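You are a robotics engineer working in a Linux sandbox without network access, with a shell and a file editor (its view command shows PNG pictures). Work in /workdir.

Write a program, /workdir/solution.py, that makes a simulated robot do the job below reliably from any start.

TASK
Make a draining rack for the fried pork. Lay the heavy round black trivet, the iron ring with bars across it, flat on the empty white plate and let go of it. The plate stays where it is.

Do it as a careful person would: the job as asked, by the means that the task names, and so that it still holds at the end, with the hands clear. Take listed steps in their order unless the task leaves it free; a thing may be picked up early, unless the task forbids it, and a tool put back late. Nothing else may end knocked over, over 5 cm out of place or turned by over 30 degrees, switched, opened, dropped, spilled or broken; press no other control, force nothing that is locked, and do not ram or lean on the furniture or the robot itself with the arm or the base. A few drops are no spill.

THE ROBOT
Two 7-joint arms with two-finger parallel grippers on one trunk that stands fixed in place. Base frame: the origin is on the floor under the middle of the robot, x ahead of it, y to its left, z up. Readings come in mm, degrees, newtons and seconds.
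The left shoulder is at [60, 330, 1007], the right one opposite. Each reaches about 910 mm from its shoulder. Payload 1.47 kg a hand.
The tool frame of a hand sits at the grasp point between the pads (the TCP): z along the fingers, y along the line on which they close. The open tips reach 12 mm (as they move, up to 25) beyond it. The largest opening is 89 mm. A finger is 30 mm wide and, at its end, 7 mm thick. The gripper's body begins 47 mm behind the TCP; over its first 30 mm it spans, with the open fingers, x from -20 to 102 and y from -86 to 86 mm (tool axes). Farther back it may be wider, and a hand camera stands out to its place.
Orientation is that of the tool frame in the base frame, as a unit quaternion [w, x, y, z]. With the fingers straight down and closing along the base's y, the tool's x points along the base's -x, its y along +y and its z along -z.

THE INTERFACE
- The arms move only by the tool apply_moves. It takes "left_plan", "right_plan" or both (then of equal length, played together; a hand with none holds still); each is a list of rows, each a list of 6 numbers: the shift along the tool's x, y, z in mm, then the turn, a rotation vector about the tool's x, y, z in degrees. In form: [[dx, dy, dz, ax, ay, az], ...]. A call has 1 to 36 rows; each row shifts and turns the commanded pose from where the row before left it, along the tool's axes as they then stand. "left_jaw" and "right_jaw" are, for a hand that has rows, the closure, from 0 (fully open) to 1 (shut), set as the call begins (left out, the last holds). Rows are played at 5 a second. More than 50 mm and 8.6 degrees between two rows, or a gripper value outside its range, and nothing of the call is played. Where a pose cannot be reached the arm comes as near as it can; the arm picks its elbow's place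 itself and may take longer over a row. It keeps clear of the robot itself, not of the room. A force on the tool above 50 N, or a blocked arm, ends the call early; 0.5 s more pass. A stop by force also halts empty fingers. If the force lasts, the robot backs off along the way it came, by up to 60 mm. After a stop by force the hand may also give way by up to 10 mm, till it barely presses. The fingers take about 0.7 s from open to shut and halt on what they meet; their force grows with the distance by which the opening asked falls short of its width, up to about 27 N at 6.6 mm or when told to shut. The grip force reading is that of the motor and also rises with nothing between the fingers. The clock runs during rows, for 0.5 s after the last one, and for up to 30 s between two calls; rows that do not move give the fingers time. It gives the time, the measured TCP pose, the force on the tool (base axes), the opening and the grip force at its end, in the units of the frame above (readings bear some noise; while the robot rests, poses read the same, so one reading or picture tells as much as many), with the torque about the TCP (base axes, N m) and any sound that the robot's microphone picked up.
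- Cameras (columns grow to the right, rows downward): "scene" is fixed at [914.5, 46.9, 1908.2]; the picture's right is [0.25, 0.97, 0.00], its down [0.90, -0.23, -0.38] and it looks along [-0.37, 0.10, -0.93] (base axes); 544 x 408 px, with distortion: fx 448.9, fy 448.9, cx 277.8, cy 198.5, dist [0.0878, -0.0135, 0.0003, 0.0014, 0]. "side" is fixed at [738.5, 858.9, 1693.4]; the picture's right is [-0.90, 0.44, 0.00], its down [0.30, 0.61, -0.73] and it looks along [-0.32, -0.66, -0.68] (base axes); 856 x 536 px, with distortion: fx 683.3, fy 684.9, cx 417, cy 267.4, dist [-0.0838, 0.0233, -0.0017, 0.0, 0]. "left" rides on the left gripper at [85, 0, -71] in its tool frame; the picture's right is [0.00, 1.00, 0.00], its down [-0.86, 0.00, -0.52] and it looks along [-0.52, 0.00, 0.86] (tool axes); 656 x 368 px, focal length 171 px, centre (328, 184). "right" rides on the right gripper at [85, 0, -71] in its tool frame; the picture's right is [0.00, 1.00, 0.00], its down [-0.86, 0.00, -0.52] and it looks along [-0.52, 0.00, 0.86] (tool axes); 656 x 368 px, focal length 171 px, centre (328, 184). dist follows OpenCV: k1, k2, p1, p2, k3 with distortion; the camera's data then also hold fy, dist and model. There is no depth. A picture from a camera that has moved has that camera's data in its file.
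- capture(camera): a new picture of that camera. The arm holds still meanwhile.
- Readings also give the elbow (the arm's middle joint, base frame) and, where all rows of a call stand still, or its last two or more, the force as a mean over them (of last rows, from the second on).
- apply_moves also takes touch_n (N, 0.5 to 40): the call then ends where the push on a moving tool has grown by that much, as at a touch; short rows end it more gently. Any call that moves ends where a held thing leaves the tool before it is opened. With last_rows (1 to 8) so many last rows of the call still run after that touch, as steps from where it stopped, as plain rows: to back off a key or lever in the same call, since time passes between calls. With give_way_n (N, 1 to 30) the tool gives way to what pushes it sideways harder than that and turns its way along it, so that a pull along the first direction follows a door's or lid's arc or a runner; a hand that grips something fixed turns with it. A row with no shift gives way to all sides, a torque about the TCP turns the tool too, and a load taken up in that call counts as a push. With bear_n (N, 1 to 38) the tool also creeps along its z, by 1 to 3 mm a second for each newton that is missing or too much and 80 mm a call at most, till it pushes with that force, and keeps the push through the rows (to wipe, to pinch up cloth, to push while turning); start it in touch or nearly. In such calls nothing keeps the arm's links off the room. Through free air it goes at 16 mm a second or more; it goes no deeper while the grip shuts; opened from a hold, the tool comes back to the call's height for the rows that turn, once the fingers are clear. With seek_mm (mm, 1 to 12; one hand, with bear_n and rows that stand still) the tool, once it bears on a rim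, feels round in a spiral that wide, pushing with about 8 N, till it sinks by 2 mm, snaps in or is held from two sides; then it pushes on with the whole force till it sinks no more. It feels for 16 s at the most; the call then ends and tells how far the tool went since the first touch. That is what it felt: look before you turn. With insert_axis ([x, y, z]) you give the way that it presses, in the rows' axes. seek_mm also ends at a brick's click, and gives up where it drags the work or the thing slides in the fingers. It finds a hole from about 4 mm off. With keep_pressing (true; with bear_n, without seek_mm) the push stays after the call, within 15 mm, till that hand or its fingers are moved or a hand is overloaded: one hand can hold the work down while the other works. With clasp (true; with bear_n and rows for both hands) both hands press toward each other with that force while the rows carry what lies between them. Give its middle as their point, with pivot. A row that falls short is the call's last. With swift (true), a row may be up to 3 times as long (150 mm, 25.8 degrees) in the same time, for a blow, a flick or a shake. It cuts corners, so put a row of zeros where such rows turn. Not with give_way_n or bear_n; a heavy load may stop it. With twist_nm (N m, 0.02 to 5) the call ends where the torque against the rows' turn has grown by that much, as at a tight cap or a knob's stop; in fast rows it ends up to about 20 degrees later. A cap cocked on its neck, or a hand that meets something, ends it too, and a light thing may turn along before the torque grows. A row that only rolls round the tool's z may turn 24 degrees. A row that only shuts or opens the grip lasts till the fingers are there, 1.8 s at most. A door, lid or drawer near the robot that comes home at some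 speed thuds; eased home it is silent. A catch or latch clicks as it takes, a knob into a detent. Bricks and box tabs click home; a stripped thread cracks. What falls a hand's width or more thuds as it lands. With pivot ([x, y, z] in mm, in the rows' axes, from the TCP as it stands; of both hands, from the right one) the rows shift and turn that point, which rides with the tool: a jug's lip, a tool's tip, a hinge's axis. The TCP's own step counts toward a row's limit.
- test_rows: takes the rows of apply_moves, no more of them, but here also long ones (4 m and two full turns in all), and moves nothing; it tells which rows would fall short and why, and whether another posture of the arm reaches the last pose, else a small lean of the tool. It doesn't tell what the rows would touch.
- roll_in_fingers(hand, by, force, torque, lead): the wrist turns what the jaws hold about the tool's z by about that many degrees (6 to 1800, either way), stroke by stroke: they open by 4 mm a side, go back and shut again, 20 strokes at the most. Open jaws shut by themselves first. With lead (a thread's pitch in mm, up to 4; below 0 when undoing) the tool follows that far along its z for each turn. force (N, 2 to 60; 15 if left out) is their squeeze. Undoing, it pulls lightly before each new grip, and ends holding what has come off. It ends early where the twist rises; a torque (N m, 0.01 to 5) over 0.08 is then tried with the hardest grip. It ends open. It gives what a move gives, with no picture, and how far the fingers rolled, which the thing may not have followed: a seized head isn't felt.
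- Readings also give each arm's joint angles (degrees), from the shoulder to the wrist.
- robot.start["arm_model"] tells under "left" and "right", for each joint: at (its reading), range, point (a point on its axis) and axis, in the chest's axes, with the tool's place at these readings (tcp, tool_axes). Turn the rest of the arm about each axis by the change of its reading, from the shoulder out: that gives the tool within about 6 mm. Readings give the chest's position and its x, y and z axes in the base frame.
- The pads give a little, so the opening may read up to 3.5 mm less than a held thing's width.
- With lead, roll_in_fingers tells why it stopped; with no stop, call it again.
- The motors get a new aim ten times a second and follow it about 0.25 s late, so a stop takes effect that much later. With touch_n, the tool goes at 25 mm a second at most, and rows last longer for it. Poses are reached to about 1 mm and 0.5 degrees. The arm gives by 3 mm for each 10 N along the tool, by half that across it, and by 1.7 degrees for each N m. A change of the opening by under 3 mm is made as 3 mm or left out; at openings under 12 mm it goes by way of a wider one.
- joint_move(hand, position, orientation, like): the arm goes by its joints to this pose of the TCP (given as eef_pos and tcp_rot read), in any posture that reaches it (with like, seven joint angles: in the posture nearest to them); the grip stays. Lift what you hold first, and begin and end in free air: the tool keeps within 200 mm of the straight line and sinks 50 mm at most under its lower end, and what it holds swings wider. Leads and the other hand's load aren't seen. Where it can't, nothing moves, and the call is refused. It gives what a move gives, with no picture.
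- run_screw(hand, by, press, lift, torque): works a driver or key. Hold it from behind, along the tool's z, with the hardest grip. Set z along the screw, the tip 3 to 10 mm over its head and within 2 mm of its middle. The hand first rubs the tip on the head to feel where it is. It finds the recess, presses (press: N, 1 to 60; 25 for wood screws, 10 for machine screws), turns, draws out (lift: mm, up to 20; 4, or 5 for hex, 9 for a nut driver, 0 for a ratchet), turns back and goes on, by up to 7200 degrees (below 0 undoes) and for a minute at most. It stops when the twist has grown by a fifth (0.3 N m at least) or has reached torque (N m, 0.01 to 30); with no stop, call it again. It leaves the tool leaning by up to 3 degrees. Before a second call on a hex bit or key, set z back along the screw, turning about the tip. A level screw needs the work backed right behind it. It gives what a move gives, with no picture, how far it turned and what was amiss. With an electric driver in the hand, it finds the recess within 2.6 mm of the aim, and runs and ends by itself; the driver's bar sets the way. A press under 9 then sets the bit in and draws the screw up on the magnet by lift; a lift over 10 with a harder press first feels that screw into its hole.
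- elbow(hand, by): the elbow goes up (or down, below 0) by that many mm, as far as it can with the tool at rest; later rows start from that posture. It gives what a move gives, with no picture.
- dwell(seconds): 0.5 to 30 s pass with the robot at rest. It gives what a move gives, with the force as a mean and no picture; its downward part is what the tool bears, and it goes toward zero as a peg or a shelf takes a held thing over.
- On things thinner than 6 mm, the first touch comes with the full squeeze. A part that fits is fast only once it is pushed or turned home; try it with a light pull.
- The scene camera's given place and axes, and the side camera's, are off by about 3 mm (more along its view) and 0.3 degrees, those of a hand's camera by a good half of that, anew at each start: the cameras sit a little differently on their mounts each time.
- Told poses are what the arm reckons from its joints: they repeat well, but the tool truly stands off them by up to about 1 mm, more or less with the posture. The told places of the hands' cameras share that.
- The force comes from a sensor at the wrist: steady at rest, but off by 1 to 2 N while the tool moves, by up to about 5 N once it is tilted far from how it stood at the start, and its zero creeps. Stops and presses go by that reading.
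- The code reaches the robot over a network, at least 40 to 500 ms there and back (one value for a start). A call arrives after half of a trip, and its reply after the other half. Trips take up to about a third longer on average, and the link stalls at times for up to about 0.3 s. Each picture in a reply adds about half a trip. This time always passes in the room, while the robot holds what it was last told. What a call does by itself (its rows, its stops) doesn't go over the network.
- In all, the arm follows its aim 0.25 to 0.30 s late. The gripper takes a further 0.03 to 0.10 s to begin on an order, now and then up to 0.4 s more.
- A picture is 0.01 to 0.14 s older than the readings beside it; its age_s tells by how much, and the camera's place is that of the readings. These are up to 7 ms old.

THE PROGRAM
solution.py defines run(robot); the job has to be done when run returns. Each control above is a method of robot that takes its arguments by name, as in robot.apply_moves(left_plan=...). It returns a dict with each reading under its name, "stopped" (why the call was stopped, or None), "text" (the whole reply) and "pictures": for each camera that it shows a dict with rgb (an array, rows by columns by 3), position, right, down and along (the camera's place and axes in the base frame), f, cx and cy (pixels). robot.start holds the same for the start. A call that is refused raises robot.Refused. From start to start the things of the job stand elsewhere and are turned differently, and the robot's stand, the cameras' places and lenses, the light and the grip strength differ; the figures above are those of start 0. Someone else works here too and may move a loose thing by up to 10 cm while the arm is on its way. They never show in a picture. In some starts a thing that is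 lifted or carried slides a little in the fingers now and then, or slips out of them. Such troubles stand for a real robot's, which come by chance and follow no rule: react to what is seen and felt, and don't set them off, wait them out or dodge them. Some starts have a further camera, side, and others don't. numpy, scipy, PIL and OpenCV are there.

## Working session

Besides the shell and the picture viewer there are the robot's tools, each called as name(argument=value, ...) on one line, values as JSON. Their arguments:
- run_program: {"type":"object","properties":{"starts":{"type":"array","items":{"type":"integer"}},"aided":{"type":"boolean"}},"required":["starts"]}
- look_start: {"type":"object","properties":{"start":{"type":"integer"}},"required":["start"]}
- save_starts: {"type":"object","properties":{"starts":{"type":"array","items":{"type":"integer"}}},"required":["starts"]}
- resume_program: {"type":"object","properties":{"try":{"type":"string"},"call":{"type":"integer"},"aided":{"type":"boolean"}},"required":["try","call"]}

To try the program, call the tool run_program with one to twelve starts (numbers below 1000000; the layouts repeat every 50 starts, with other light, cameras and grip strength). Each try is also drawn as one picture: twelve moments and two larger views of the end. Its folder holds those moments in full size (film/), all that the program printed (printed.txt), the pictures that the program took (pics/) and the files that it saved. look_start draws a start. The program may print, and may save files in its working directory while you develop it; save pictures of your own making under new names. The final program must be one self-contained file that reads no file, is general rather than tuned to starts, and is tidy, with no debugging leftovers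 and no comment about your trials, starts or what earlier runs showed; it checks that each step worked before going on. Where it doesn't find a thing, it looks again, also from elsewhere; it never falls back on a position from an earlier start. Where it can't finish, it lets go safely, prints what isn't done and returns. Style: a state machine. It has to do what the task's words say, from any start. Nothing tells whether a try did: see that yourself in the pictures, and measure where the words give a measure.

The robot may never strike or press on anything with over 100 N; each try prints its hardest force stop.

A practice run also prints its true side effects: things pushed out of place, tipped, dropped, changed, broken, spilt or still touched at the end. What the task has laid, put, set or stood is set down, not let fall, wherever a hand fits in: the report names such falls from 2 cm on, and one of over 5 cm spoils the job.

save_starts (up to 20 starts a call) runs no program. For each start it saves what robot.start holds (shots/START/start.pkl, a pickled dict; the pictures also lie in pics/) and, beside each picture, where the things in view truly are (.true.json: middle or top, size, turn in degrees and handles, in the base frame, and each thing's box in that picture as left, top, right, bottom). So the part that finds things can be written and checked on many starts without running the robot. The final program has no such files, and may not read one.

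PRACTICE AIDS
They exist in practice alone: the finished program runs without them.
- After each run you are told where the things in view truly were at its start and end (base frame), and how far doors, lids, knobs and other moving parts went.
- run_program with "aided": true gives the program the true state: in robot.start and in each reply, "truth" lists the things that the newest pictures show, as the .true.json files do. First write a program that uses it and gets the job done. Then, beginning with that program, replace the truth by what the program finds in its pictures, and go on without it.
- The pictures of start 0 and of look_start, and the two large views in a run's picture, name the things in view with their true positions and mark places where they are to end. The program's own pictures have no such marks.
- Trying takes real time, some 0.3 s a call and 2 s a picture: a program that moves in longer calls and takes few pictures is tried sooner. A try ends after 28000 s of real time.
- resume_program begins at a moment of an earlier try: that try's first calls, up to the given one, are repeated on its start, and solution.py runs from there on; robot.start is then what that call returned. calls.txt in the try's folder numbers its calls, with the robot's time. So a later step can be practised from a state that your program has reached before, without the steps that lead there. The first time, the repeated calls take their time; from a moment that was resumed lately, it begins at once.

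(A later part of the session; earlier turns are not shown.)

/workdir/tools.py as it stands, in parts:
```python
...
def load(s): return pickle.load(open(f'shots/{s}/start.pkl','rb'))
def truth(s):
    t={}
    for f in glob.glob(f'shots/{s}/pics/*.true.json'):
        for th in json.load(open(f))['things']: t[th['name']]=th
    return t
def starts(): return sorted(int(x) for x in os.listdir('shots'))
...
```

```bash
cd /workdir && cat > vis0.py <<'EOF'
from tools import *
import time
RES=3.0
XS=np.arange(380,1080,RES); YS=np.arange(-750,750,RES)
GX,GY=np.meshgrid(XS,YS,indexing='ij')
def proj(cam,P):
    P=np.asarray(P,float)-np.asarray(cam['position'],float)
    z=P@np.asarray(cam['along']); zz=np.maximum(z,1e-3); x=P@np.asarray(cam['right'])/zz; y=P@np.asarray(cam['down'])/zz
    ok=(z>20)&(x*x+y*y<(1.0 if cam.get('dist') is not None else 9))
    if cam.get('dist') is not None:
        k1,k2,p1,p2,k3=cam['dist']; r2=np.minimum(x*x+y*y,4); g=1+r2*(k1+r2*(k2+r2*k3))
        x,y=x*g+2*p1*x*y+p2*(r2+2*x*x), y*g+p1*(r2+2*y*y)+2*p2*x*y
    u,v=cam['cx']+cam['f']*x, cam['cy']+cam.get('fy',cam['f'])*y
    h,w=cam['rgb'].shape[:2]
    ok&=(u>1)&(v>1)&(u<w-2)&(v<h-2)
    return np.where(ok,u,0).astype('f4'),np.where(ok,v,0).astype('f4'),ok
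def ringmap(cam,z,R):
    L=np.log(cam['rgb'].astype('f4').mean(2)+15)
    u,v,ok=proj(cam,np.stack([GX,GY,np.full(GX.shape,z)],-1))
    F=cv2.GaussianBlur(cv2.remap(L,u,v,cv2.INTER_LINEAR),(0,0),1.0)
    ok=cv2.erode(ok.astype('u1'),np.ones((7,7),'u1')).astype('f4')
    gx,gy=np.gradient(F); w=ok/(np.hypot(gx,gy)+0.02)
    a=np.arange(-40,41)*RES; X,Y=np.meshgrid(a,a,indexing='ij'); r=np.hypot(X,Y)+1e-6
    k=np.exp(-0.5*((r-R)/2)**2); k/=k.sum()
    f=lambda A,K:cv2.filter2D(A.astype('f4'),-1,K.astype('f4'),borderType=cv2.BORDER_CONSTANT)
    return f(gx*w,k*X/r)+f(gy*w,k*Y/r),f(ok,k)
if __name__=='__main__':
  for s in starts():
    st=load(s);t=truth(s);o='%2d'%s
    for name,z,R,sg in(('trivet',864,91,1),('side plate',870,99,-1)):
        tot=0;o+=' ||'
        c=t[name]['centre']; near=np.hypot(GX-c[0],GY-c[1])<25
        for cn in ('scene','side','left','right'):
            m,vis=ringmap(st['pictures'][cn],z,R); m=m*sg; tot=tot+np.maximum(m,0)**2
            o+=' %.2f/%.2f'%(m[near].max(),m[~near].max())
        i=np.unravel_index(tot.argmax(),tot.shape)
        o+=' S %.2f/%.2f d%3.0f'%(tot[near].max(),tot[~near].max(),np.hypot(GX[i]-c[0],GY[i]-c[1]))
    print(o)
EOF
time python3 vis0.py
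```

```text
 0 || 0.78/0.37 0.83/0.43 0.44/0.39 0.78/0.46 S 1.64/0.30 d  1 || 0.64/0.38 0.88/0.28 0.61/0.37 0.75/0.40 S 1.74/0.32 d  4
 1 || 0.87/0.32 0.70/0.41 0.83/0.42 0.67/0.36 S 1.77/0.40 d  2 || 0.87/0.33 0.88/0.28 0.53/0.37 0.73/0.37 S 2.10/0.22 d  1
 2 || 0.87/0.38 0.85/0.39 0.81/0.47 0.48/0.39 S 2.09/0.35 d  2 || 0.84/0.37 0.84/0.34 0.44/0.44 0.82/0.34 S 1.73/0.21 d  4
 3 || 0.88/0.37 0.84/0.46 0.88/0.45 0.72/0.37 S 2.26/0.31 d  3 || 0.86/0.36 0.84/0.47 0.57/0.41 0.84/0.47 S 2.05/0.52 d  1
 4 || 0.87/0.49 0.83/0.51 0.55/0.39 0.76/0.38 S 2.00/0.41 d  4 || 0.87/0.33 0.35/0.35 0.51/0.34 0.48/0.33 S 1.17/0.24 d  6
 5 || 0.88/0.37 0.83/0.60 0.80/0.35 0.58/0.47 S 1.69/0.39 d  5 || 0.74/0.40 0.76/0.44 0.87/0.54 0.71/0.33 S 1.93/0.34 d  5
 6 || 0.87/0.27 0.86/0.45 0.32/0.36 0.60/0.37 S 1.51/0.24 d  1 || 0.60/0.31 0.89/0.32 0.88/0.32 0.72/0.35 S 2.15/0.14 d  4
 7 || 0.87/0.34 0.84/0.35 0.88/0.45 0.57/0.48 S 2.13/0.36 d  4 || 0.87/0.36 0.88/0.36 0.61/0.48 0.86/0.36 S 2.36/0.24 d  4
 8 || 0.86/0.39 0.82/0.41 0.64/0.41 0.56/0.45 S 1.50/0.32 d  2 || 0.87/0.34 0.87/0.34 0.67/0.36 0.88/0.37 S 2.43/0.18 d  2
 9 || 0.88/0.37 0.79/0.49 0.68/0.38 0.57/0.37 S 1.75/0.28 d  1 || 0.88/0.24 0.70/0.41 0.50/0.49 0.87/0.37 S 1.33/0.31 d  6
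10 || 0.88/0.36 0.80/0.54 0.85/0.55 0.49/0.48 S 2.08/0.39 d  1 || 0.84/0.45 0.32/0.42 0.86/0.43 0.74/0.37 S 1.91/0.33 d  5
11 || 0.88/0.36 0.82/0.44 0.87/0.39 0.58/0.51 S 1.97/0.26 d  4 || 0.73/0.26 0.84/0.38 0.61/0.44 0.53/0.33 S 1.63/0.26 d  5
12 || 0.83/0.44 0.87/0.42 0.86/0.42 0.71/0.42 S 2.31/0.34 d  2 || 0.37/0.39 0.86/0.32 0.86/0.38 0.83/0.38 S 1.87/0.24 d  2
13 || 0.87/0.39 0.82/0.45 0.57/0.31 0.53/0.40 S 1.74/0.38 d  6 || 0.87/0.35 0.35/0.38 0.79/0.37 0.82/0.32 S 1.46/0.24 d  8
14 || 0.88/0.39 0.86/0.49 0.60/0.39 0.66/0.48 S 1.90/0.38 d  3 || 0.85/0.37 0.85/0.35 0.00/0.35 0.86/0.37 S 1.53/0.17 d  6
15 || 0.87/0.37 0.77/0.46 0.86/0.46 0.81/0.54 S 1.86/0.39 d  5 || 0.87/0.31 0.89/0.29 0.87/0.46 0.87/0.38 S 2.62/0.30 d  1
16 || 0.85/0.41 0.81/0.42 0.83/0.49 0.63/0.36 S 1.86/0.34 d  7 || 0.88/0.37 0.88/0.43 0.24/0.40 0.88/0.38 S 2.08/0.21 d  5
17 || 0.66/0.30 0.78/0.51 0.85/0.39 0.48/0.41 S 1.52/0.45 d  5 || 0.86/0.31 0.84/0.36 0.44/0.47 0.76/0.38 S 1.63/0.31 d  0
18 || 0.85/0.36 0.83/0.44 0.72/0.46 0.45/0.41 S 1.76/0.32 d  2 || 0.85/0.38 0.87/0.42 0.02/0.44 0.85/0.31 S 1.99/0.22 d  4
19 || 0.88/0.35 0.86/0.47 0.76/0.39 0.50/0.44 S 2.07/0.37 d  1 || 0.85/0.33 0.85/0.28 0.36/0.36 0.74/0.42 S 1.98/0.21 d  2
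20 || 0.86/0.35 0.84/0.42 0.63/0.39 0.60/0.37 S 2.02/0.26 d  3 || 0.88/0.42 0.45/0.38 0.82/0.40 0.85/0.35 S 2.24/0.21 d  3
21 || 0.84/0.41 0.84/0.41 0.77/0.36 0.63/0.42 S 1.88/0.27 d  2 || 0.89/0.36 0.89/0.34 0.60/0.41 0.76/0.33 S 2.35/0.20 d  3
22 || 0.88/0.39 0.84/0.43 0.44/0.48 0.77/0.47 S 1.59/0.39 d  4 || 0.89/0.32 0.18/0.33 0.67/0.80 0.85/0.46 S 1.47/0.66 d  7
23 || 0.89/0.44 0.82/0.57 0.80/0.47 0.52/0.47 S 2.26/0.40 d  3 || 0.85/0.40 0.50/0.48 0.83/0.43 0.85/0.35 S 1.98/0.38 d  2
24 || 0.86/0.41 0.84/0.38 0.70/0.37 0.69/0.42 S 1.45/0.38 d 12 || 0.87/0.38 0.87/0.42 0.00/0.34 0.82/0.38 S 1.38/0.18 d  1
25 || 0.86/0.28 0.81/0.53 0.79/0.40 0.86/0.44 S 2.23/0.30 d  5 || 0.81/0.42 0.85/0.42 0.40/0.40 0.74/0.40 S 2.09/0.25 d  2
26 || 0.86/0.36 0.85/0.47 0.33/0.38 0.52/0.40 S 1.19/0.35 d  4 || 0.56/0.39 0.90/0.34 0.87/0.36 0.84/0.33 S 2.55/0.26 d  3
27 || 0.85/0.42 0.83/0.38 0.47/0.43 0.60/0.42 S 1.55/0.27 d  4 || 0.88/0.42 0.86/0.25 0.43/0.33 0.88/0.40 S 2.23/0.18 d  4
28 || 0.89/0.35 0.84/0.44 0.88/0.38 0.82/0.44 S 2.37/0.33 d  3 || 0.82/0.35 0.86/0.39 0.49/0.38 0.82/0.42 S 1.82/0.25 d  1
29 || 0.85/0.38 0.79/0.40 0.47/0.34 0.81/0.49 S 1.55/0.28 d  9 || 0.68/0.38 0.88/0.34 0.85/0.35 0.75/0.33 S 1.67/0.15 d  4
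30 || 0.86/0.37 0.77/0.43 0.77/0.42 0.74/0.40 S 1.86/0.28 d  4 || 0.88/0.28 0.71/0.34 0.45/0.46 0.77/0.34 S 1.81/0.23 d  3
31 || 0.86/0.38 0.83/0.42 0.56/0.37 0.53/0.42 S 1.48/0.30 d  5 || 0.85/0.35 0.86/0.31 0.85/0.39 0.85/0.36 S 2.63/0.23 d  6
32 || 0.88/0.34 0.85/0.38 0.74/0.39 0.48/0.39 S 2.25/0.30 d  2 || 0.85/0.29 0.87/0.31 0.55/0.44 0.72/0.37 S 2.20/0.23 d  1
33 || 0.88/0.36 0.80/0.56 0.82/0.41 0.74/0.40 S 1.99/0.37 d  6 || 0.79/0.44 0.84/0.47 0.51/0.45 0.81/0.38 S 1.95/0.29 d  0
34 || 0.87/0.37 0.80/0.43 0.83/0.41 0.74/0.45 S 1.83/0.31 d  7 || 0.87/0.28 0.85/0.27 0.47/0.40 0.84/0.35 S 1.60/0.18 d  8
35 || 0.83/0.28 0.60/0.45 0.85/0.40 0.41/0.39 S 1.40/0.32 d  1 || 0.46/0.36 0.89/0.36 0.42/0.39 0.84/0.35 S 1.43/0.17 d  7
36 || 0.88/0.33 0.80/0.55 0.87/0.39 0.53/0.42 S 2.00/0.48 d  5 || 0.81/0.35 0.83/0.43 0.65/0.40 0.79/0.37 S 2.18/0.26 d  4
37 || 0.74/0.35 0.84/0.44 0.88/0.38 0.57/0.45 S 1.60/0.24 d  6 || 0.87/0.32 0.58/0.36 0.58/0.39 0.83/0.42 S 1.99/0.20 d  4
38 || 0.84/0.33 0.81/0.50 0.77/0.44 0.36/0.43 S 1.49/0.33 d  2 || 0.88/0.28 0.30/0.36 0.30/0.43 0.68/0.34 S 1.28/0.21 d  7
39 || 0.87/0.33 0.60/0.54 0.31/0.40 0.76/0.43 S 1.46/0.31 d  1 || 0.86/0.33 0.20/0.39 0.48/0.32 0.84/0.34 S 1.54/0.16 d  2
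real	0m9.181s
user	0m8.714s
sys	0m0.451s
```

```bash
cd /workdir && cat > vis1.py <<'EOF'
from vis0 import *
def redmap(cam,z):
    u,v,ok=proj(cam,np.stack([GX,GY,np.full(GX.shape,z)],-1))
    r,g,b=cv2.remap(cam['rgb'],u,v,cv2.INTER_LINEAR).astype('f4').transpose(2,0,1)
    red=np.clip((r-g-1.5*np.abs(g-b))/(r+20)/0.3,0,1)*ok
    a=np.arange(-20,21)*RES; X,Y=np.meshgrid(a,a,indexing='ij'); d=np.hypot(X,Y)
    k=(d<28)/(d<28).sum()-((d>40)&(d<58))/((d>40)&(d<58)).sum()
    return cv2.filter2D(red.astype('f4'),-1,k.astype('f4'),borderType=cv2.BORDER_CONSTANT)
for s in starts():
    st=load(s);o='%2d'%s
    M=[redmap(st['pictures'][cn],906) for cn in ('scene','side','left','right')]
    tot=sum(np.maximum(m,0) for m in M); i=np.unravel_index(tot.argmax(),tot.shape); near=np.hypot(GX-GX[i],GY-GY[i])<60
    print(s,GX[i],GY[i],' '.join('%.2f/%.2f'%(m[i],m[~near].max()) for m in M),'S %.2f/%.2f'%(tot[i],tot[~near].max()))
EOF
python3 vis1.py
```

```text
0 746.0 252.0 0.97/0.07 0.98/0.37 0.00/0.08 0.65/0.09 S 2.60/0.38
1 794.0 249.0 0.99/0.05 -0.02/0.40 0.91/0.39 0.82/0.18 S 2.71/0.40
2 797.0 198.0 0.97/0.06 0.96/0.38 0.02/0.22 0.89/0.18 S 2.85/0.40
3 749.0 246.0 0.98/0.48 0.94/0.06 0.90/0.42 0.95/0.15 S 3.77/0.48
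4 794.0 297.0 0.97/0.56 0.98/0.45 -0.04/0.33 0.36/0.11 S 2.31/0.89
5 794.0 243.0 0.95/0.19 0.87/0.24 0.88/0.46 0.68/0.41 S 3.38/0.48
6 848.0 201.0 0.96/0.09 0.99/0.44 -0.00/0.31 0.01/0.11 S 1.95/0.44
7 800.0 249.0 1.00/0.16 0.00/0.40 0.92/0.35 0.85/0.44 S 2.76/0.61
8 800.0 249.0 0.99/0.45 0.97/0.38 -0.01/0.12 -0.00/0.05 S 1.96/0.48
9 800.0 201.0 0.91/0.51 0.77/0.05 0.94/0.38 0.07/0.27 S 2.68/0.76
10 800.0 249.0 0.99/0.54 0.95/0.06 0.90/0.43 0.00/0.02 S 2.85/0.55
11 746.0 201.0 1.00/0.02 0.99/0.29 0.90/0.34 0.00/0.23 S 2.88/0.38
12 797.0 300.0 0.90/0.08 0.88/0.36 0.93/0.43 0.32/0.10 S 3.04/0.44
13 794.0 291.0 0.95/0.04 0.89/0.09 0.00/0.35 0.96/0.05 S 2.80/0.39
14 749.0 297.0 0.99/0.50 0.91/0.40 0.90/0.11 0.85/0.17 S 3.66/0.62
15 797.0 201.0 0.99/0.12 0.91/0.31 0.98/0.30 0.75/0.04 S 3.62/0.31
16 746.0 252.0 0.98/0.39 0.96/0.42 0.91/0.09 0.83/0.16 S 3.67/0.47
17 848.0 198.0 -0.00/0.06 0.96/0.05 0.86/0.34 0.00/0.12 S 1.82/0.37
18 797.0 252.0 0.99/0.44 0.98/0.35 0.90/0.03 0.21/0.06 S 3.07/0.50
19 800.0 249.0 0.98/0.05 0.99/0.32 -0.00/0.16 0.87/0.34 S 2.85/0.34
20 794.0 297.0 0.97/0.08 0.97/0.11 0.00/0.28 0.71/0.13 S 2.64/0.29
21 797.0 198.0 0.99/0.04 0.98/0.36 -0.00/0.37 0.76/0.52 S 2.73/0.52
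22 794.0 300.0 1.00/0.50 0.96/0.05 -0.01/0.25 0.41/0.11 S 2.37/0.52
23 749.0 240.0 0.43/0.42 0.44/0.47 0.54/0.44 0.84/0.46 S 2.25/0.72
24 800.0 195.0 0.87/0.13 0.96/0.38 0.86/0.05 -0.01/0.08 S 2.69/0.44
25 749.0 198.0 1.00/0.01 0.96/0.07 0.97/0.40 0.89/0.07 S 3.82/0.40
26 848.0 249.0 0.95/0.05 0.95/0.53 0.00/0.33 -0.01/0.10 S 1.90/0.55
27 848.0 249.0 0.99/0.43 0.98/0.39 0.00/0.29 0.72/0.27 S 2.70/0.51
28 752.0 297.0 0.97/0.05 0.89/0.37 0.88/0.41 0.82/0.11 S 3.56/0.42
29 797.0 297.0 0.92/0.06 0.94/0.29 0.00/0.35 0.82/0.09 S 2.68/0.38
30 845.0 297.0 0.96/0.40 0.92/0.04 0.83/0.42 -0.01/0.10 S 2.71/0.42
31 797.0 198.0 0.98/0.29 0.97/0.33 0.00/0.22 -0.00/0.07 S 1.96/0.33
32 800.0 201.0 -0.00/0.09 0.94/0.35 0.93/0.42 0.79/0.09 S 2.66/0.70
33 749.0 297.0 0.95/0.00 0.94/0.04 0.97/0.29 0.88/0.06 S 3.74/0.29
34 800.0 249.0 0.00/0.52 0.97/0.31 0.89/0.38 0.78/0.31 S 2.64/0.52
35 845.0 198.0 0.96/0.09 0.95/0.37 0.34/0.36 0.08/0.13 S 2.33/0.39
36 797.0 195.0 1.00/0.02 0.62/0.07 0.92/0.40 0.86/0.15 S 3.40/0.40
37 842.0 246.0 0.00/0.02 0.87/0.08 0.89/0.42 0.54/0.13 S 2.30/0.42
38 845.0 204.0 0.97/0.41 0.99/0.30 0.89/0.11 0.02/0.11 S 2.87/0.73
39 848.0 252.0 0.99/0.41 0.79/0.47 -0.00/0.29 0.82/0.48 S 2.61/0.65
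```

```bash
cd /workdir && cat > reach1.py <<'EOF'
from tools import *
UP=np.array([0,0,1.])
S={1:np.array([60,330,1007.]),-1:np.array([60,-330,1007.])}
def stance(side,lean,rake):
    t,k=np.radians([lean,rake]); f=np.array([1.,0,0]); u=np.array([0,-side,0.])
    n=u*np.cos(t)+UP*np.sin(t); s=u*np.sin(t)-UP*np.cos(t)
    Z=s*np.cos(k)+f*np.sin(k); X=f*np.cos(k)-s*np.sin(k)
    gap=20.5/np.sin(t)-7
    con=-86*u+14*UP-4*n
    e=(con[2]-2-7*np.sin(t))/np.cos(t)
    corner=con+e*s-f*min(15*np.cos(k),0.4*e/np.tan(k+1e-6))
    return corner+15*X-24*Z+n*gap/2,Z
def margin(side,p,Z):
    d=S[side]-(p-246.8*Z);D=np.linalg.norm(d,axis=-1);perp=np.sqrt(1-((d*Z).sum(-1)/D)**2)
    return 649-np.sqrt(D*D+76**2-2*D*76*perp)
yaws=np.radians(np.arange(-60,61,5)); RZ=np.array([[[np.cos(a),-np.sin(a),0],[np.sin(a),np.cos(a),0],[0,0,1]] for a in yaws])
for maxlean in (45,55,60):
  post=[(l,r) for l in range(25,maxlean+1,5) for r in range(0,61,5)]; rk=np.array([r for l,r in post])
  PZ={sd:np.array([stance(sd,*p) for p in post]) for sd in S}
  print('max lean',maxlean,' least worst rake; rows x, cols y from -420 to 480 step 40')
  for x in range(600,880,25):
    o=''
    for y in range(-420,481,40):
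        w=[]
        for sd in S:
            p=np.einsum('yij,pj->ypi',RZ,PZ[sd][:,0]+[0,-sd*9,0])+[x,y,886]; Z=np.einsum('yij,pj->ypi',RZ,PZ[sd][:,1])
            w.append(np.where(margin(sd,p,Z)>8,rk,99).min(1))
        b=np.maximum(*w).min(); o+=' %2s'%(b if b<99 else '.')
    print(x,o)
EOF
python3 reach1.py
```

```text
max lean 45  least worst rake; rows x, cols y from -420 to 480 step 40
600   0  0  0  0  0  0  0  0  0  0  0  0  0  0  0  0  0  0  0  0  0  0 20
625   0  0  0  0  0  0  0  0  0  0  0  0  0  0  0  0  0  0  0  0  0  0  .
650  10  0  0  0  0  0  0  0  0  0  0  0  0  0  0  0  0  0  0  0  0 10  .
675   .  5  0  0  0  0  0  0  0  0  0  0  0  0  0  0  0  0  0  0  5  .  .
700   . 20  5  0  0  0  0  0  0  0  0  0  0  0  0  0  0  0  0  5 20  .  .
725   .  . 15 10  5  0  0  0  0  0  0  0  0  0  0  0  0  5 10 15  .  .  .
750   .  . 40 15 10  5  5  5  0  0  0  0  0  0  5  5  5 10 15 40  .  .  .
775   .  .  . 25 15 10 10 10 10  5  5  5  5 10 10 10 10 15 25  .  .  .  .
800   .  .  .  . 25 20 15 15 15 10 10 10 10 15 15 15 20 25  .  .  .  .  .
825   .  .  .  .  . 30 25 20 20 20 15 15 20 20 20 25 30  .  .  .  .  .  .
850   .  .  .  .  . 50 35 30 25 25 25 25 25 25 30 35 50  .  .  .  .  .  .
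875   .  .  .  .  .  . 45 35 35 35 30 30 35 35 35 45  .  .  .  .  .  .  .
max lean 55  least worst rake; rows x, cols y from -420 to 480 step 40
600   0  0  0  0  0  0  0  0  0  0  0  0  0  0  0  0  0  0  0  0  0  0  0
625   0  0  0  0  0  0  0  0  0  0  0  0  0  0  0  0  0  0  0  0  0  0  5
650   5  0  0  0  0  0  0  0  0  0  0  0  0  0  0  0  0  0  0  0  0  5  .
675  10  0  0  0  0  0  0  0  0  0  0  0  0  0  0  0  0  0  0  0  0 10  .
700   . 10  0  0  0  0  0  0  0  0  0  0  0  0  0  0  0  0  0  0 10  .  .
725   . 20 10  5  0  0  0  0  0  0  0  0  0  0  0  0  0  0  5 10 20  .  .
750   .  . 20 10 10  5  5  0  0  0  0  0  0  0  0  5  5 10 10 20  .  .  .
775   .  .  . 20 15 10 10 10  5  5  5  5  5  5 10 10 10 15 20  .  .  .  .
800   .  .  . 30 20 20 15 15 10 10 10 10 10 10 15 15 20 20 30  .  .  .  .
825   .  .  .  . 35 25 20 20 20 15 15 15 15 20 20 20 25 35  .  .  .  .  .
850   .  .  .  .  . 35 30 25 25 25 20 20 25 25 25 30 35  .  .  .  .  .  .
875   .  .  .  .  .  . 40 35 35 30 30 30 30 35 35 40  .  .  .  .  .  .  .
max lean 60  least worst rake; rows x, cols y from -420 to 480 step 40
600   0  0  0  0  0  0  0  0  0  0  0  0  0  0  0  0  0  0  0  0  0  0  0
625   0  0  0  0  0  0  0  0  0  0  0  0  0  0  0  0  0  0  0  0  0  0  0
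650   0  0  0  0  0  0  0  0  0  0  0  0  0  0  0  0  0  0  0  0  0  0  .
675  10  0  0  0  0  0  0  0  0  0  0  0  0  0  0  0  0  0  0  0  0 10  .
700   .  5  0  0  0  0  0  0  0  0  0  0  0  0  0  0  0  0  0  0  5  .  .
725   . 15  5  5  0  0  0  0  0  0  0  0  0  0  0  0  0  0  5  5 15  .  .
750   .  . 15 10  5  5  5  0  0  0  0  0  0  0  0  5  5  5 10 15  .  .  .
775   .  . 30 20 15 10 10  5  5  5  5  5  5  5  5 10 10 15 20 30  .  .  .
800   .  .  . 30 20 15 15 15 10 10 10 10 10 10 15 15 15 20 30  .  .  .  .
825   .  .  .  . 30 25 20 20 20 15 15 15 15 20 20 20 25 30  .  .  .  .  .
850   .  .  .  .  . 35 30 25 25 25 20 20 25 25 25 30 35  .  .  .  .  .  .
875   .  .  .  .  .  . 40 35 35 30 30 30 30 35 35 40  .  .  .  .  .  .  .
```

```bash
cd /workdir && cat > main.py <<'EOF'
"""Lay the trivet flat on the white plate.

The trivet is too wide for one gripper, so both hands cradle it: each leans outward, its lower
finger is a ramp under the ring and its upper finger a cap just above it.
Lengths are in mm, forces in N, angles in degrees.
"""
from collections import namedtuple

import cv2
import numpy as np
from scipy.spatial.transform import Rotation

SIDE = {"left": 1, "right": -1}
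HANDS = tuple(SIDE)
AHEAD, LEFT, UP = np.eye(3)

# A round edge: the radius and height of its centre line, the radius of its rounding, and
# whether the thing is darker (1) or brighter (-1) than what lies round it.
Rim = namedtuple("Rim", "radius height rounding polarity")
TRIVET = Rim(86.0, 14.0, 4.0, 1)
PLATE = Rim(97.5, 18.3, 1.7, -1)
COUNTER_HEIGHT = 850.0
SEAT_HEIGHT = 12.0
TIMER_RADIUS, TIMER_HEIGHT = 32.0, 63.0

STAND_OFF = 12.0
SQUEEZE = 9.0
HOVER_HEIGHT = 120.0
LOW_CARRY, HIGH_CARRY = 38.0, 82.0
ARM_POSTURE = [0, 30, 0, 70, 0, 90, 0]


def unit(v):
    return v / np.linalg.norm(v, axis=-1, keepdims=True)


def turn(yaw):
    return Rotation.from_euler("z", yaw, degrees=True).as_matrix()


def apart(a, b):
    """The level distance between places."""
    return np.linalg.norm((np.asarray(a) - b)[..., :2], axis=-1)


# ---------------------------------------------------------------- seeing

class View:
    """One picture with its camera."""

    def __init__(self, name, picture):
        self.picture = picture
        self.place = np.array(picture["position"], float)
        self.axes = np.array([picture[k] for k in ("right", "down", "along")], float)
        self.brightness = np.log(picture["rgb"].astype("f4").mean(2) + 15)
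        self.error = 2.0 if name in HANDS else 6.0

    def project(self, points):
        """Pixel columns and rows of the points, and which of them are in the picture."""
        pic = self.picture
        local = (points - self.place) @ self.axes.T
        depth = np.maximum(local[..., 2], 1e-3)
        x, y = local[..., 0] / depth, local[..., 1] / depth
        seen = depth > 20
        if pic.get("dist") is not None:
            k1, k2, p1, p2, k3 = pic["dist"]
            r2 = np.minimum(x * x + y * y, 9)
            gain = 1 + r2 * (k1 + r2 * (k2 + r2 * k3))
            seen &= gain > 0.6
            x, y = (x * gain + 2 * p1 * x * y + p2 * (r2 + 2 * x * x),
                    y * gain + p1 * (r2 + 2 * y * y) + 2 * p2 * x * y)
        u, v = pic["cx"] + pic["f"] * x, pic["cy"] + pic.get("fy", pic["f"]) * y
        rows, columns = self.brightness.shape
        seen &= (u > 1) & (v > 1) & (u < columns - 2) & (v < rows - 2)
        return np.where(seen, u, 0).astype("f4"), np.where(seen, v, 0).astype("f4"), seen

    def sample(self, image, points):
        u, v, seen = self.project(points)
        return cv2.remap(image, u, v, cv2.INTER_LINEAR), seen


CELL = 3.0
GRID = np.stack(np.meshgrid(np.arange(380, 1080, CELL), np.arange(-750, 750, CELL), [0.0],
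                            indexing="ij"), -1)[:, :, 0]
KERNEL_X, KERNEL_Y = np.mgrid[-40:41, -40:41] * CELL
KERNEL_R = np.hypot(KERNEL_X, KERNEL_Y) + 1e-6


def correlate(image, kernel):
    return cv2.filter2D(image.astype("f4"), -1, kernel.astype("f4"),
                        borderType=cv2.BORDER_CONSTANT)


def ring_map(view, rim, base):
    """For each place of the grid, how much of the rim's outline the view shows round it."""
    flat, seen = view.sample(view.brightness, GRID + UP * (base + rim.height))
    gx, gy = np.gradient(cv2.GaussianBlur(flat, (0, 0), 1.0))
    weight = cv2.erode(seen.astype("u1"), np.ones((7, 7), "u1")) / (np.hypot(gx, gy) + 0.02)
    ring = np.exp(-0.5 * ((KERNEL_R - rim.radius - 1.2 * rim.rounding) / 2) ** 2)
    ring /= ring.sum() * KERNEL_R
    score = correlate(gx * weight, ring * KERNEL_X) + correlate(gy * weight, ring * KERNEL_Y)
    return np.maximum(rim.polarity * score, 0)


def find_timer(views, base):
    """The foot of the kitchen timer, known by its round red top, or None."""
    inside, around = KERNEL_R < 28, (KERNEL_R > 40) & (KERNEL_R < 58)
    score = 0
    for view in views:
        flat, seen = view.sample(view.picture["rgb"], GRID + UP * (base + TIMER_HEIGHT - 7))
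        r, g, b = flat.astype("f4").transpose(2, 0, 1)
        red = np.clip((r - g - 1.5 * np.abs(g - b)) / (r + 20) / 0.3, 0, 1) * seen
        score += np.maximum(correlate(red, inside / inside.sum() - around / around.sum()), 0)
    if score.max() < 0.85:
        return None
    return GRID[np.unravel_index(score.argmax(), score.shape)] + UP * base


BEARINGS = np.linspace(0, 2 * np.pi, 120, endpoint=False)
OUTWARD = np.stack([np.cos(BEARINGS), np.sin(BEARINGS), 0 * BEARINGS], 1)
OFFSETS = np.arange(-20, 20.1, 0.5)


def rim_edges(view, rim, foot, cover):
    """The edge strength at each bearing and radial offset from the rim's expected outline,
    and the pixels per mm there. What a trivet standing at cover hides counts as no edge."""
    line = foot + UP * rim.height + rim.radius * OUTWARD
    tangent = np.cross(UP, OUTWARD)
    across = unit(np.cross(tangent, line - view.place))
    across *= np.sign((across * OUTWARD).sum(1))[:, None]
    points = (line + rim.rounding * across)[:, None] + OFFSETS[:, None] * OUTWARD[:, None]
    profile, seen = view.sample(view.brightness, points)
    depth = np.maximum((line - view.place) @ view.axes[2], 20)
    scale = np.maximum(view.picture["f"] / depth * (across * OUTWARD).sum(1), 0.02)
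    if cover is not None:
        sight = points - view.place
        share = (cover[2] + TRIVET.height - view.place[2]) / sight[..., 2]
        seen &= apart(view.place + share[..., None] * sight, cover) > TRIVET.radius + 8
    seen = cv2.erode(seen.astype("u1"), np.ones((1, 7), "u1"))
    slope = np.gradient(cv2.GaussianBlur(profile, (7, 1), 1.3), OFFSETS, axis=1)
    return np.maximum(rim.polarity * slope / scale[:, None], 0) * seen, scale


def fit_rim(view, rim, foot, cover=None):
    """The rim's place near foot as one view shows it: (place, covariance, share of it seen)."""
    steps = np.arange(-14, 14.1)
    shifts = np.stack(np.meshgrid(steps, steps, [0.0]), -1).reshape(-1, 3)
    edges, scale = rim_edges(view, rim, foot, cover)
    cells = np.searchsorted(OFFSETS, shifts @ OUTWARD.T - 0.25).clip(0, len(OFFSETS) - 1)
    votes = (edges / (edges + 0.12))[np.arange(len(OUTWARD)), cells].sum(1)
    foot = foot + shifts[votes.argmax()]
    for _ in range(3):
        edges, scale = rim_edges(view, rim, foot, cover)
        spread = np.hypot(0.7 / scale, 1.0)
        best = (edges * np.exp(-0.5 * (OFFSETS / (2 * spread[:, None])) ** 2)).argmax(1)
        miss, strength = OFFSETS[best], edges[np.arange(len(best)), best]
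        found = (strength > 0.03) * np.exp(-0.5 * (miss / (1.5 * spread)) ** 2)
        weighted = OUTWARD[:, :2].T * found / spread ** 2
        covariance = np.linalg.inv(weighted @ OUTWARD[:, :2] + 1e-3 * np.eye(2))
        foot = foot + np.append(covariance @ weighted @ miss, 0)
    return foot, 8 * covariance + view.error ** 2 * np.eye(2), found.mean()


def measure(views, rim, foot, cover=None, height_error=1.5):
    """The rim's place near foot from all views that show enough of it, or None."""
    normal, pull, shown = np.diag([0, 0, height_error ** -2]), np.zeros(3), 0
    for view in views:
        place, covariance, share = fit_rim(view, rim, foot, cover)
        if share < 0.3:
            continue
        sight = place + UP * rim.height - view.place
        model = np.column_stack([np.eye(2), -sight[:2] / sight[2]])
        weighted = model.T @ np.linalg.inv(covariance)
        normal, pull = normal + weighted @ model, pull + weighted @ (place - foot)[:2]
        shown += share
    return foot + np.linalg.solve(normal, pull) if shown > 0.6 else None


def find_rim(views, rim, base, near=None, within=160.0, **options):
    """The point under the middle of a round thing that stands at height base, or None."""
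    score = sum(ring_map(view, rim, base) ** 2 for view in views)
    if near is not None:
        score = score * (apart(GRID, near) < within)
    if score.max() < (0.6 if near is None else 0.3):
        return None
    foot = GRID[np.unravel_index(score.argmax(), score.shape)] + UP * base
    return measure(views, rim, foot, **options)


# ---------------------------------------------------------------- planning

class Stance:
    """How one hand cradles a trivet that stands at the origin.

    The hand leans away from the ring by lean, and its fingers point ahead by rake."""

    TIP, TIP_THICKNESS, HALF_WIDTH = 24.0, 7.0, 15.0
    FLOOR_GAP, CAP_GAP = 2.0, 4.5

    def __init__(self, hand, lean, rake):
        self.hand, self.lean, self.rake = hand, lean, rake
        sin, cos = np.sin(np.radians(lean)), np.cos(np.radians(lean))
        rake_sin, rake_cos = np.sin(np.radians(rake)), np.cos(np.radians(rake))
        self.inward = -SIDE[hand] * LEFT
        pad_normal, down_pad = self.inward * cos + UP * sin, self.inward * sin - UP * cos
        x, z = AHEAD * rake_cos - down_pad * rake_sin, down_pad * rake_cos + AHEAD * rake_sin
        self.axes = np.stack([x, np.cross(z, x), z], 1)

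        tip_height = self.FLOOR_GAP + self.TIP_THICKNESS * sin
        self.gap = (TRIVET.height + TRIVET.rounding + self.CAP_GAP - tip_height) / sin
        contact = UP * TRIVET.height - self.inward * TRIVET.radius - pad_normal * TRIVET.rounding
        undercut = (contact[2] - tip_height) / cos
        behind = min(self.HALF_WIDTH, 0.4 * undercut / (rake_sin + 1e-6)) * rake_cos
        corner = contact + undercut * down_pad - behind * AHEAD
        self.tcp = corner + self.HALF_WIDTH * x - self.TIP * z + pad_normal * self.gap / 2
        self.outline = self.tcp + self.hand_outline() @ self.axes.T
        self.cost = (rake / 10) ** 2 + ((lean - 36) / 12) ** 2

    def hand_outline(self):
        """Points on the fingers, knuckles, body and camera, in the tool's frame."""
        half = self.gap / 2
        slices = [((-15, 15), half + 7, 24), ((-15, 15), half + 13, 6), ((-16, 16), half + 20, -15),
                  ((-20, 20), half + 42, -47), ((-38, 38), 55, -85), ((-45, 45), 45, -150),
                  ((65, 102), 25, -47), ((65, 102), 25, -80)]
        return np.array([(x, y, z) for (x0, x1), width, z in slices
                         for x in (x0, (x0 + x1) / 2, x1) for y in (-width, 0, width)], float)

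    def pose(self, foot, yaw, out=0.0):
        return foot + turn(yaw) @ (self.tcp - out * self.inward), turn(yaw) @ self.axes

    def points(self, foot, yaw, out=0.0):
        return foot + (self.outline - out * self.inward) @ turn(yaw).T

    def spare_reach(self, foot, yaw):
        """The reach that is left while the hand squeezes a trivet at foot."""
        return spare_reach(self.hand, *self.pose(foot, yaw, -SQUEEZE))


def shoulder(hand):
    return np.array([60.0, 330.0 * SIDE[hand], 1007.0])


def spare_reach(hand, place, axes):
    """How much farther the arm could stretch, from the lengths of its links."""
    to_shoulder = shoulder(hand) - (place - 246.8 * axes[:, 2])
    along = to_shoulder @ axes[:, 2]
    across = np.sqrt(max(to_shoulder @ to_shoulder - along ** 2, 0))
    return 649.0 - np.hypot(along, across - 76.0)


def clearance(points, foot, radius, height):
    """The least distance of the points from an upright cylinder."""
    if foot is None:
        return np.inf
    return np.maximum(apart(points, foot) - radius, points[:, 2] - foot[2] - height).min()


def back_clearance(points, foot):
    """The least distance from the back of the counter, where the hob and the board stand."""
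    return np.maximum(foot[0] + 145 - points[:, 0], points[:, 2] - foot[2] - 60).min()


def shortfall(value, wanted, least):
    """A cost that is 0 down to wanted, grows below it and forbids values under least."""
    return np.inf if value < least else 6 * (max(wanted - value, 0) / (wanted - least)) ** 2


STANCES = {hand: [Stance(hand, lean, rake) for lean in range(25, 56, 5) for rake in range(0, 41, 5)]
           for hand in HANDS}
YAWS = np.arange(-45, 46, 5)
Hold = namedtuple("Hold", "stances pick_yaw place_yaw cost")


def pick_cost(stance, yaw, trivet, plate, timer):
    cost = shortfall(stance.spare_reach(trivet + UP * LOW_CARRY, yaw), 22, 4)
    if cost == np.inf:
        return cost
    points = np.vstack([stance.points(trivet, yaw, out) for out in (0, STAND_OFF)])
    return (cost + shortfall(clearance(points, timer, TIMER_RADIUS, TIMER_HEIGHT), 18, 6)
            + shortfall(clearance(points, plate, 100, 20), 8, 2)
            + shortfall(back_clearance(points, trivet), 10, 0))


def place_cost(stance, yaw, plate, timer):
    cost = shortfall(stance.spare_reach(plate + UP * LOW_CARRY, yaw), 22, 4)
    if cost == np.inf:
        return cost
    seat = plate + UP * SEAT_HEIGHT
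    points = np.vstack([stance.points(seat, yaw, out) for out in (0, 20)])
    return (cost + shortfall(clearance(points, timer, TIMER_RADIUS, TIMER_HEIGHT), 18, 6)
            + shortfall(back_clearance(points, seat), 10, 0))


def plan_hold(trivet, plate, timer):
    """The best stances and headings for taking the trivet and setting it down, or None."""
    total = ((YAWS[:, None] - YAWS) / 25.0) ** 2
    choice = {}
    for hand, stances in STANCES.items():
        own = np.array([s.cost for s in stances])
        pick = np.array([[pick_cost(s, y, trivet, plate, timer) for y in YAWS] for s in stances])
        place = np.array([[place_cost(s, y, plate, timer) for y in YAWS] for s in stances])
        cost = own[:, None, None] + pick[:, :, None] + place[:, None, :]
        choice[hand] = cost.argmin(0)
        total = total + cost.min(0)
    i, j = np.unravel_index(total.argmin(), total.shape)
    if total[i, j] == np.inf:
        return None
    return Hold({h: STANCES[h][choice[h][i, j]] for h in HANDS}, YAWS[i], YAWS[j], total[i, j])
EOF
cat > t_plan.py <<'EOF'
from tools import *
import main as m, time
E=[]
for s in starts():
    st=load(s);t=truth(s); V=[m.View(k,v) for k,v in st['pictures'].items()]
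    t0=time.time()
    A=m.find_rim(V,m.TRIVET,850,height_error=30);B=m.find_rim(V,m.PLATE,850,height_error=30);T=m.find_timer(V,850)
    t1=time.time()
    ea=A-[*t['trivet']['centre'][:2],850]; eb=B-[*t['side plate']['centre'][:2],850];E.append(np.r_[ea,eb])
    A[2]=B[2]=850
    h=m.plan_hold(A,B,T)
    print(s,ea.round(1),eb.round(1),'%.1f %.1f'%(t1-t0,time.time()-t1),None if h is None else ([(x.lean,x.rake) for x in h.stances.values()],int(h.pick_yaw),int(h.place_yaw),round(h.cost,1)))
print(np.mean(E,0).round(1),np.std(E,0).round(1))
EOF
python3 t_plan.py
```

```text
0 [-4.4 -1.7  3.8] [-5.  -0.5  5.5] 0.3 0.4 ([(35, 0), (35, 0)], -10, -10, np.float64(0.0))
1 [-2.3 -0.5  2.9] [-2.9 -1.3  3.4] 0.2 0.4 ([(35, 0), (35, 0)], -5, -5, np.float64(0.0))
2 [ 0.1 -2.2 -3.8] [-0.2 -2.1 -3.1] 0.2 0.3 ([(35, 15), (35, 10)], 15, 15, np.float64(3.3))
3 [-0.9 -0.5 -3. ] [ 0.8 -0.8 -3.6] 0.2 0.3 ([(40, 5), (35, 5)], 10, 10, np.float64(0.6))
4 [-1.1 -1.5 -0.3] [-2.6 -2.   1.1] 0.2 0.3 ([(40, 5), (45, 5)], -10, 5, np.float64(1.8))
5 [-2.4 -1.6 -1.3] [-3.7  0.5  1.9] 0.2 0.3 ([(40, 5), (35, 5)], 15, 15, np.float64(0.7))
6 [-3.3 -4.2 -0.3] [-4.5 -2.4  2.3] 0.2 0.3 ([(35, 5), (40, 5)], -10, -5, np.float64(0.7))
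7 [-1.9 -1.2  0.8] [-3.   0.3  3.1] 0.2 0.3 ([(45, 5), (35, 5)], 10, 10, np.float64(1.1))
8 [-1.5 -1.2 -0.8] [-1.3 -1.  -0.4] 0.2 0.3 ([(45, 5), (35, 5)], 5, 5, np.float64(1.1))
9 [-1.2 -1.7  1.4] [-6.6 -2.4  7.5] 0.2 0.3 ([(45, 5), (30, 10)], 15, 15, np.float64(2.1))
10 [-1.7  1.7  0.7] [-1.8  4.1  2. ] 0.2 0.3 ([(30, 15), (40, 10)], 5, 15, np.float64(4.3))
11 [ 0.3 -4.  -3.2] [-3.8 -2.5  0.8] 0.2 0.4 ([(35, 0), (30, 0)], 5, 5, np.float64(0.3))
12 [ 2.1 -1.2 -2.6] [ 3.  -4.4 -2.7] 0.2 0.3 ([(35, 5), (40, 5)], -15, 5, np.float64(1.3))
13 [-0.9 -5.   0.1] [-3.9 -2.4  3.6] 0.2 0.4 ([(35, 0), (35, 0)], -5, -5, np.float64(0.0))
14 [-2.8 -5.6  0.8] [ 3.2 -2.8 -5.6] 0.2 0.4 ([(35, 0), (35, 0)], 10, 10, np.float64(0.0))
15 [ 3.5 -0.9 -2.6] [ 1.5 -1.1  0.1] 0.2 0.3 ([(40, 10), (35, 5)], 0, 5, np.float64(1.8))
16 [-0.8  0.6 -3.6] [-0.5 -0.3 -3. ] 0.2 0.4 ([(35, 0), (35, 0)], 5, 5, np.float64(0.0))
17 [-3.  -0.4  2.6] [-2.7  1.8  2.3] 0.2 0.3 ([(40, 5), (35, 5)], 5, 5, np.float64(0.6))
18 [ 0.3 -0.6 -1.9] [-1.9 -1.7  0.5] 0.2 0.4 ([(35, 0), (35, 0)], 5, 5, np.float64(0.0))
19 [ 0.7 -1.3 -0.3] [ 1.  -0.2  1.3] 0.2 0.4 ([(35, 0), (35, 0)], 10, 10, np.float64(0.0))
20 [-0.3 -3.6 -1. ] [-2.5 -3.1  1.9] 0.2 0.3 ([(40, 0), (35, 0)], 5, 5, np.float64(0.1))
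21 [-1.9 -3.2 -1.6] [-2.5 -1.6  0.4] 0.2 0.4 ([(35, 0), (35, 0)], 10, 10, np.float64(0.0))
22 [-0.9  5.4 -5.5] [ 4.1  0.  -8.2] 0.2 0.3 ([(40, 0), (35, 0)], -5, 5, np.float64(0.3))
23 [-0.8 -1.8  0.3] [-2.7 -0.8  2.8] 0.2 0.3 ([(40, 5), (35, 0)], 5, 10, np.float64(0.6))
24 [ 2.8 -6.2 -2.5] [-1.  -2.7  0.4] 0.2 0.3 ([(45, 10), (25, 15)], 10, 15, np.float64(5.5))
25 [-2.5 -0.8 -1.1] [-3.  -1.   1.5] 0.2 0.4 ([(35, 0), (35, 0)], -5, -5, np.float64(0.0))
26 [-0.7 -2.9 -0.3] [-2.9 -1.   2.2] 0.2 0.3 ([(35, 5), (40, 5)], -10, -5, np.float64(1.1))
27 [ 1.2 -4.4 -2.8] [-1.6 -3.3 -0.1] 0.2 0.3 ([(55, 15), (25, 25)], 20, 20, np.float64(14.7))
28 [ 1.1 -2.9 -3.6] [-0.5 -3.7 -1.6] 0.2 0.4 ([(35, 0), (35, 0)], 0, 0, np.float64(0.0))
29 [-0.8 -0.8 -3.1] [ 1.1 -1.9 -2.9] 0.2 0.4 ([(35, 0), (35, 0)], -5, -5, np.float64(0.0))
30 [-3.1 -0.4 -1.5] [-1.4 -0.7 -2.4] 0.2 0.3 ([(25, 10), (55, 5)], -20, -20, np.float64(5.5))
31 [-3.6 -1.6 -0.9] [-6.3 -0.3  0.3] 0.2 0.3 ([(35, 0), (35, 5)], 5, 10, np.float64(0.3))
32 [ 1.9 -1.   1.3] [-0.1 -0.9  2.8] 0.2 0.4 ([(35, 0), (35, 0)], 5, 5, np.float64(0.0))
33 [ 0.8 -1.8 -3. ] [-1.6 -2.7 -0.3] 0.2 0.4 ([(35, 0), (35, 0)], -5, -5, np.float64(0.0))
34 [-1.  -1.5 -4.3] [ 0.6 -3.9 -3.1] 0.2 0.4 ([(45, 5), (35, 5)], 5, 5, np.float64(1.2))
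35 [-0.7 -1.4 -4.6] [-2.9 -1.6 -2.1] 0.2 0.3 ([(35, 5), (45, 5)], -10, -5, np.float64(1.1))
36 [-2.2 -2.3 -0.7] [-3.5 -0.8  1.1] 0.2 0.4 ([(35, 5), (35, 5)], 15, 15, np.float64(0.5))
37 [ 1.5  0.2 -5.4] [ 1.1 -2.4 -2.7] 0.2 0.3 ([(40, 10), (35, 5)], 0, 5, np.float64(1.4))
38 [-0.8  0.7 -4.3] [-2.   0.5 -3.6] 0.2 0.3 ([(50, 10), (30, 15)], 10, 15, np.float64(4.9))
39 [-2.3  1.5  0.1] [-1.8 -0.6  0.1] 0.2 0.3 ([(55, 15), (30, 20)], -10, 15, np.float64(10.6))
[-0.8 -1.5 -1.4 -1.6 -1.3  0.1] [1.8 2.1 2.2 2.4 1.6 3. ]
```

```bash
cd /workdir && cat > t_px.py <<'EOF'
from tools import *
import main as m
for off in (0,-0.5):
  E={}
  for s in starts():
    st=load(s);t=truth(s)
    for k,v in st['pictures'].items():
        v=dict(v);v['cx']+=off;v['cy']+=off;V=m.View(k,v)
        for nm,rim in(('trivet',m.TRIVET),('side plate',m.PLATE)):
            c=np.array([*t[nm]['centre'][:2],850]);p,C,sh=m.fit_rim(V,rim,c)
            if sh>.5:
                u,w,_=V.project(np.array([c,p])+[0,0,15]); E.setdefault((k,nm),[]).append([*(p-c)[:2],u[1]-u[0],w[1]-w[0],sh])
  print(off)
  for k,e in E.items(): print(k,len(e),np.mean(e,0).round(2),np.std(e,0).round(2))
EOF
python3 t_px.py
```

```text
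0
('scene', 'trivet') 40 [-1.59 -1.34 -0.64 -0.35  0.97] [2.95 4.29 1.86 1.49 0.04]
('scene', 'side plate') 40 [-2.15 -1.31 -0.55 -0.61  0.92] [3.01 4.51 1.83 1.56 0.07]
('right', 'trivet') 40 [-2.71 -3.42 -0.89 -0.7   0.83] [2.84 3.67 1.27 0.76 0.08]
('right', 'side plate') 40 [-1.73 -1.13 -0.41 -0.4   0.93] [2.57 2.03 0.71 0.61 0.06]
('left', 'trivet') 40 [-2.23 -0.54 -0.42 -0.55  0.89] [2.8  3.67 1.27 0.7  0.1 ]
('left', 'side plate') 35 [-1.26 -1.98 -0.93 -0.26  0.81] [3.74 6.5  1.67 0.82 0.13]
('side', 'trivet') 40 [ 0.03 -0.96 -0.81  0.2   0.89] [2.97 2.48 1.26 1.46 0.07]
('side', 'side plate') 39 [-0.71 -1.5  -0.7  -0.79  0.9 ] [3.04 3.02 1.3  1.16 0.12]
-0.5
('scene', 'trivet') 40 [-0.76 -0.54 -0.14  0.15  0.97] [3.18 4.17 1.86 1.5  0.04]
('scene', 'side plate') 40 [-1.38 -0.37 -0.05 -0.12  0.93] [3.18 4.28 1.83 1.56 0.07]
('right', 'trivet') 40 [-0.93 -1.33 -0.37 -0.24  0.84] [2.89 3.63 1.25 0.76 0.08]
('right', 'side plate') 40 [0.28 0.19 0.08 0.06 0.93] [2.6  2.06 0.73 0.61 0.06]
('left', 'trivet') 40 [-0.44  0.25  0.04 -0.09  0.89] [2.73 3.58 1.27 0.69 0.09]
('left', 'side plate') 35 [ 0.81 -1.85 -0.44  0.21  0.81] [3.72 6.46 1.68 0.83 0.13]
('side', 'trivet') 40 [ 0.21 -0.71 -0.27  0.56  0.9 ] [2.47 2.53 1.32 1.19 0.07]
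('side', 'side plate') 39 [-0.57 -0.64 -0.21 -0.3   0.9 ] [2.74 2.64 1.3  1.16 0.12]
```

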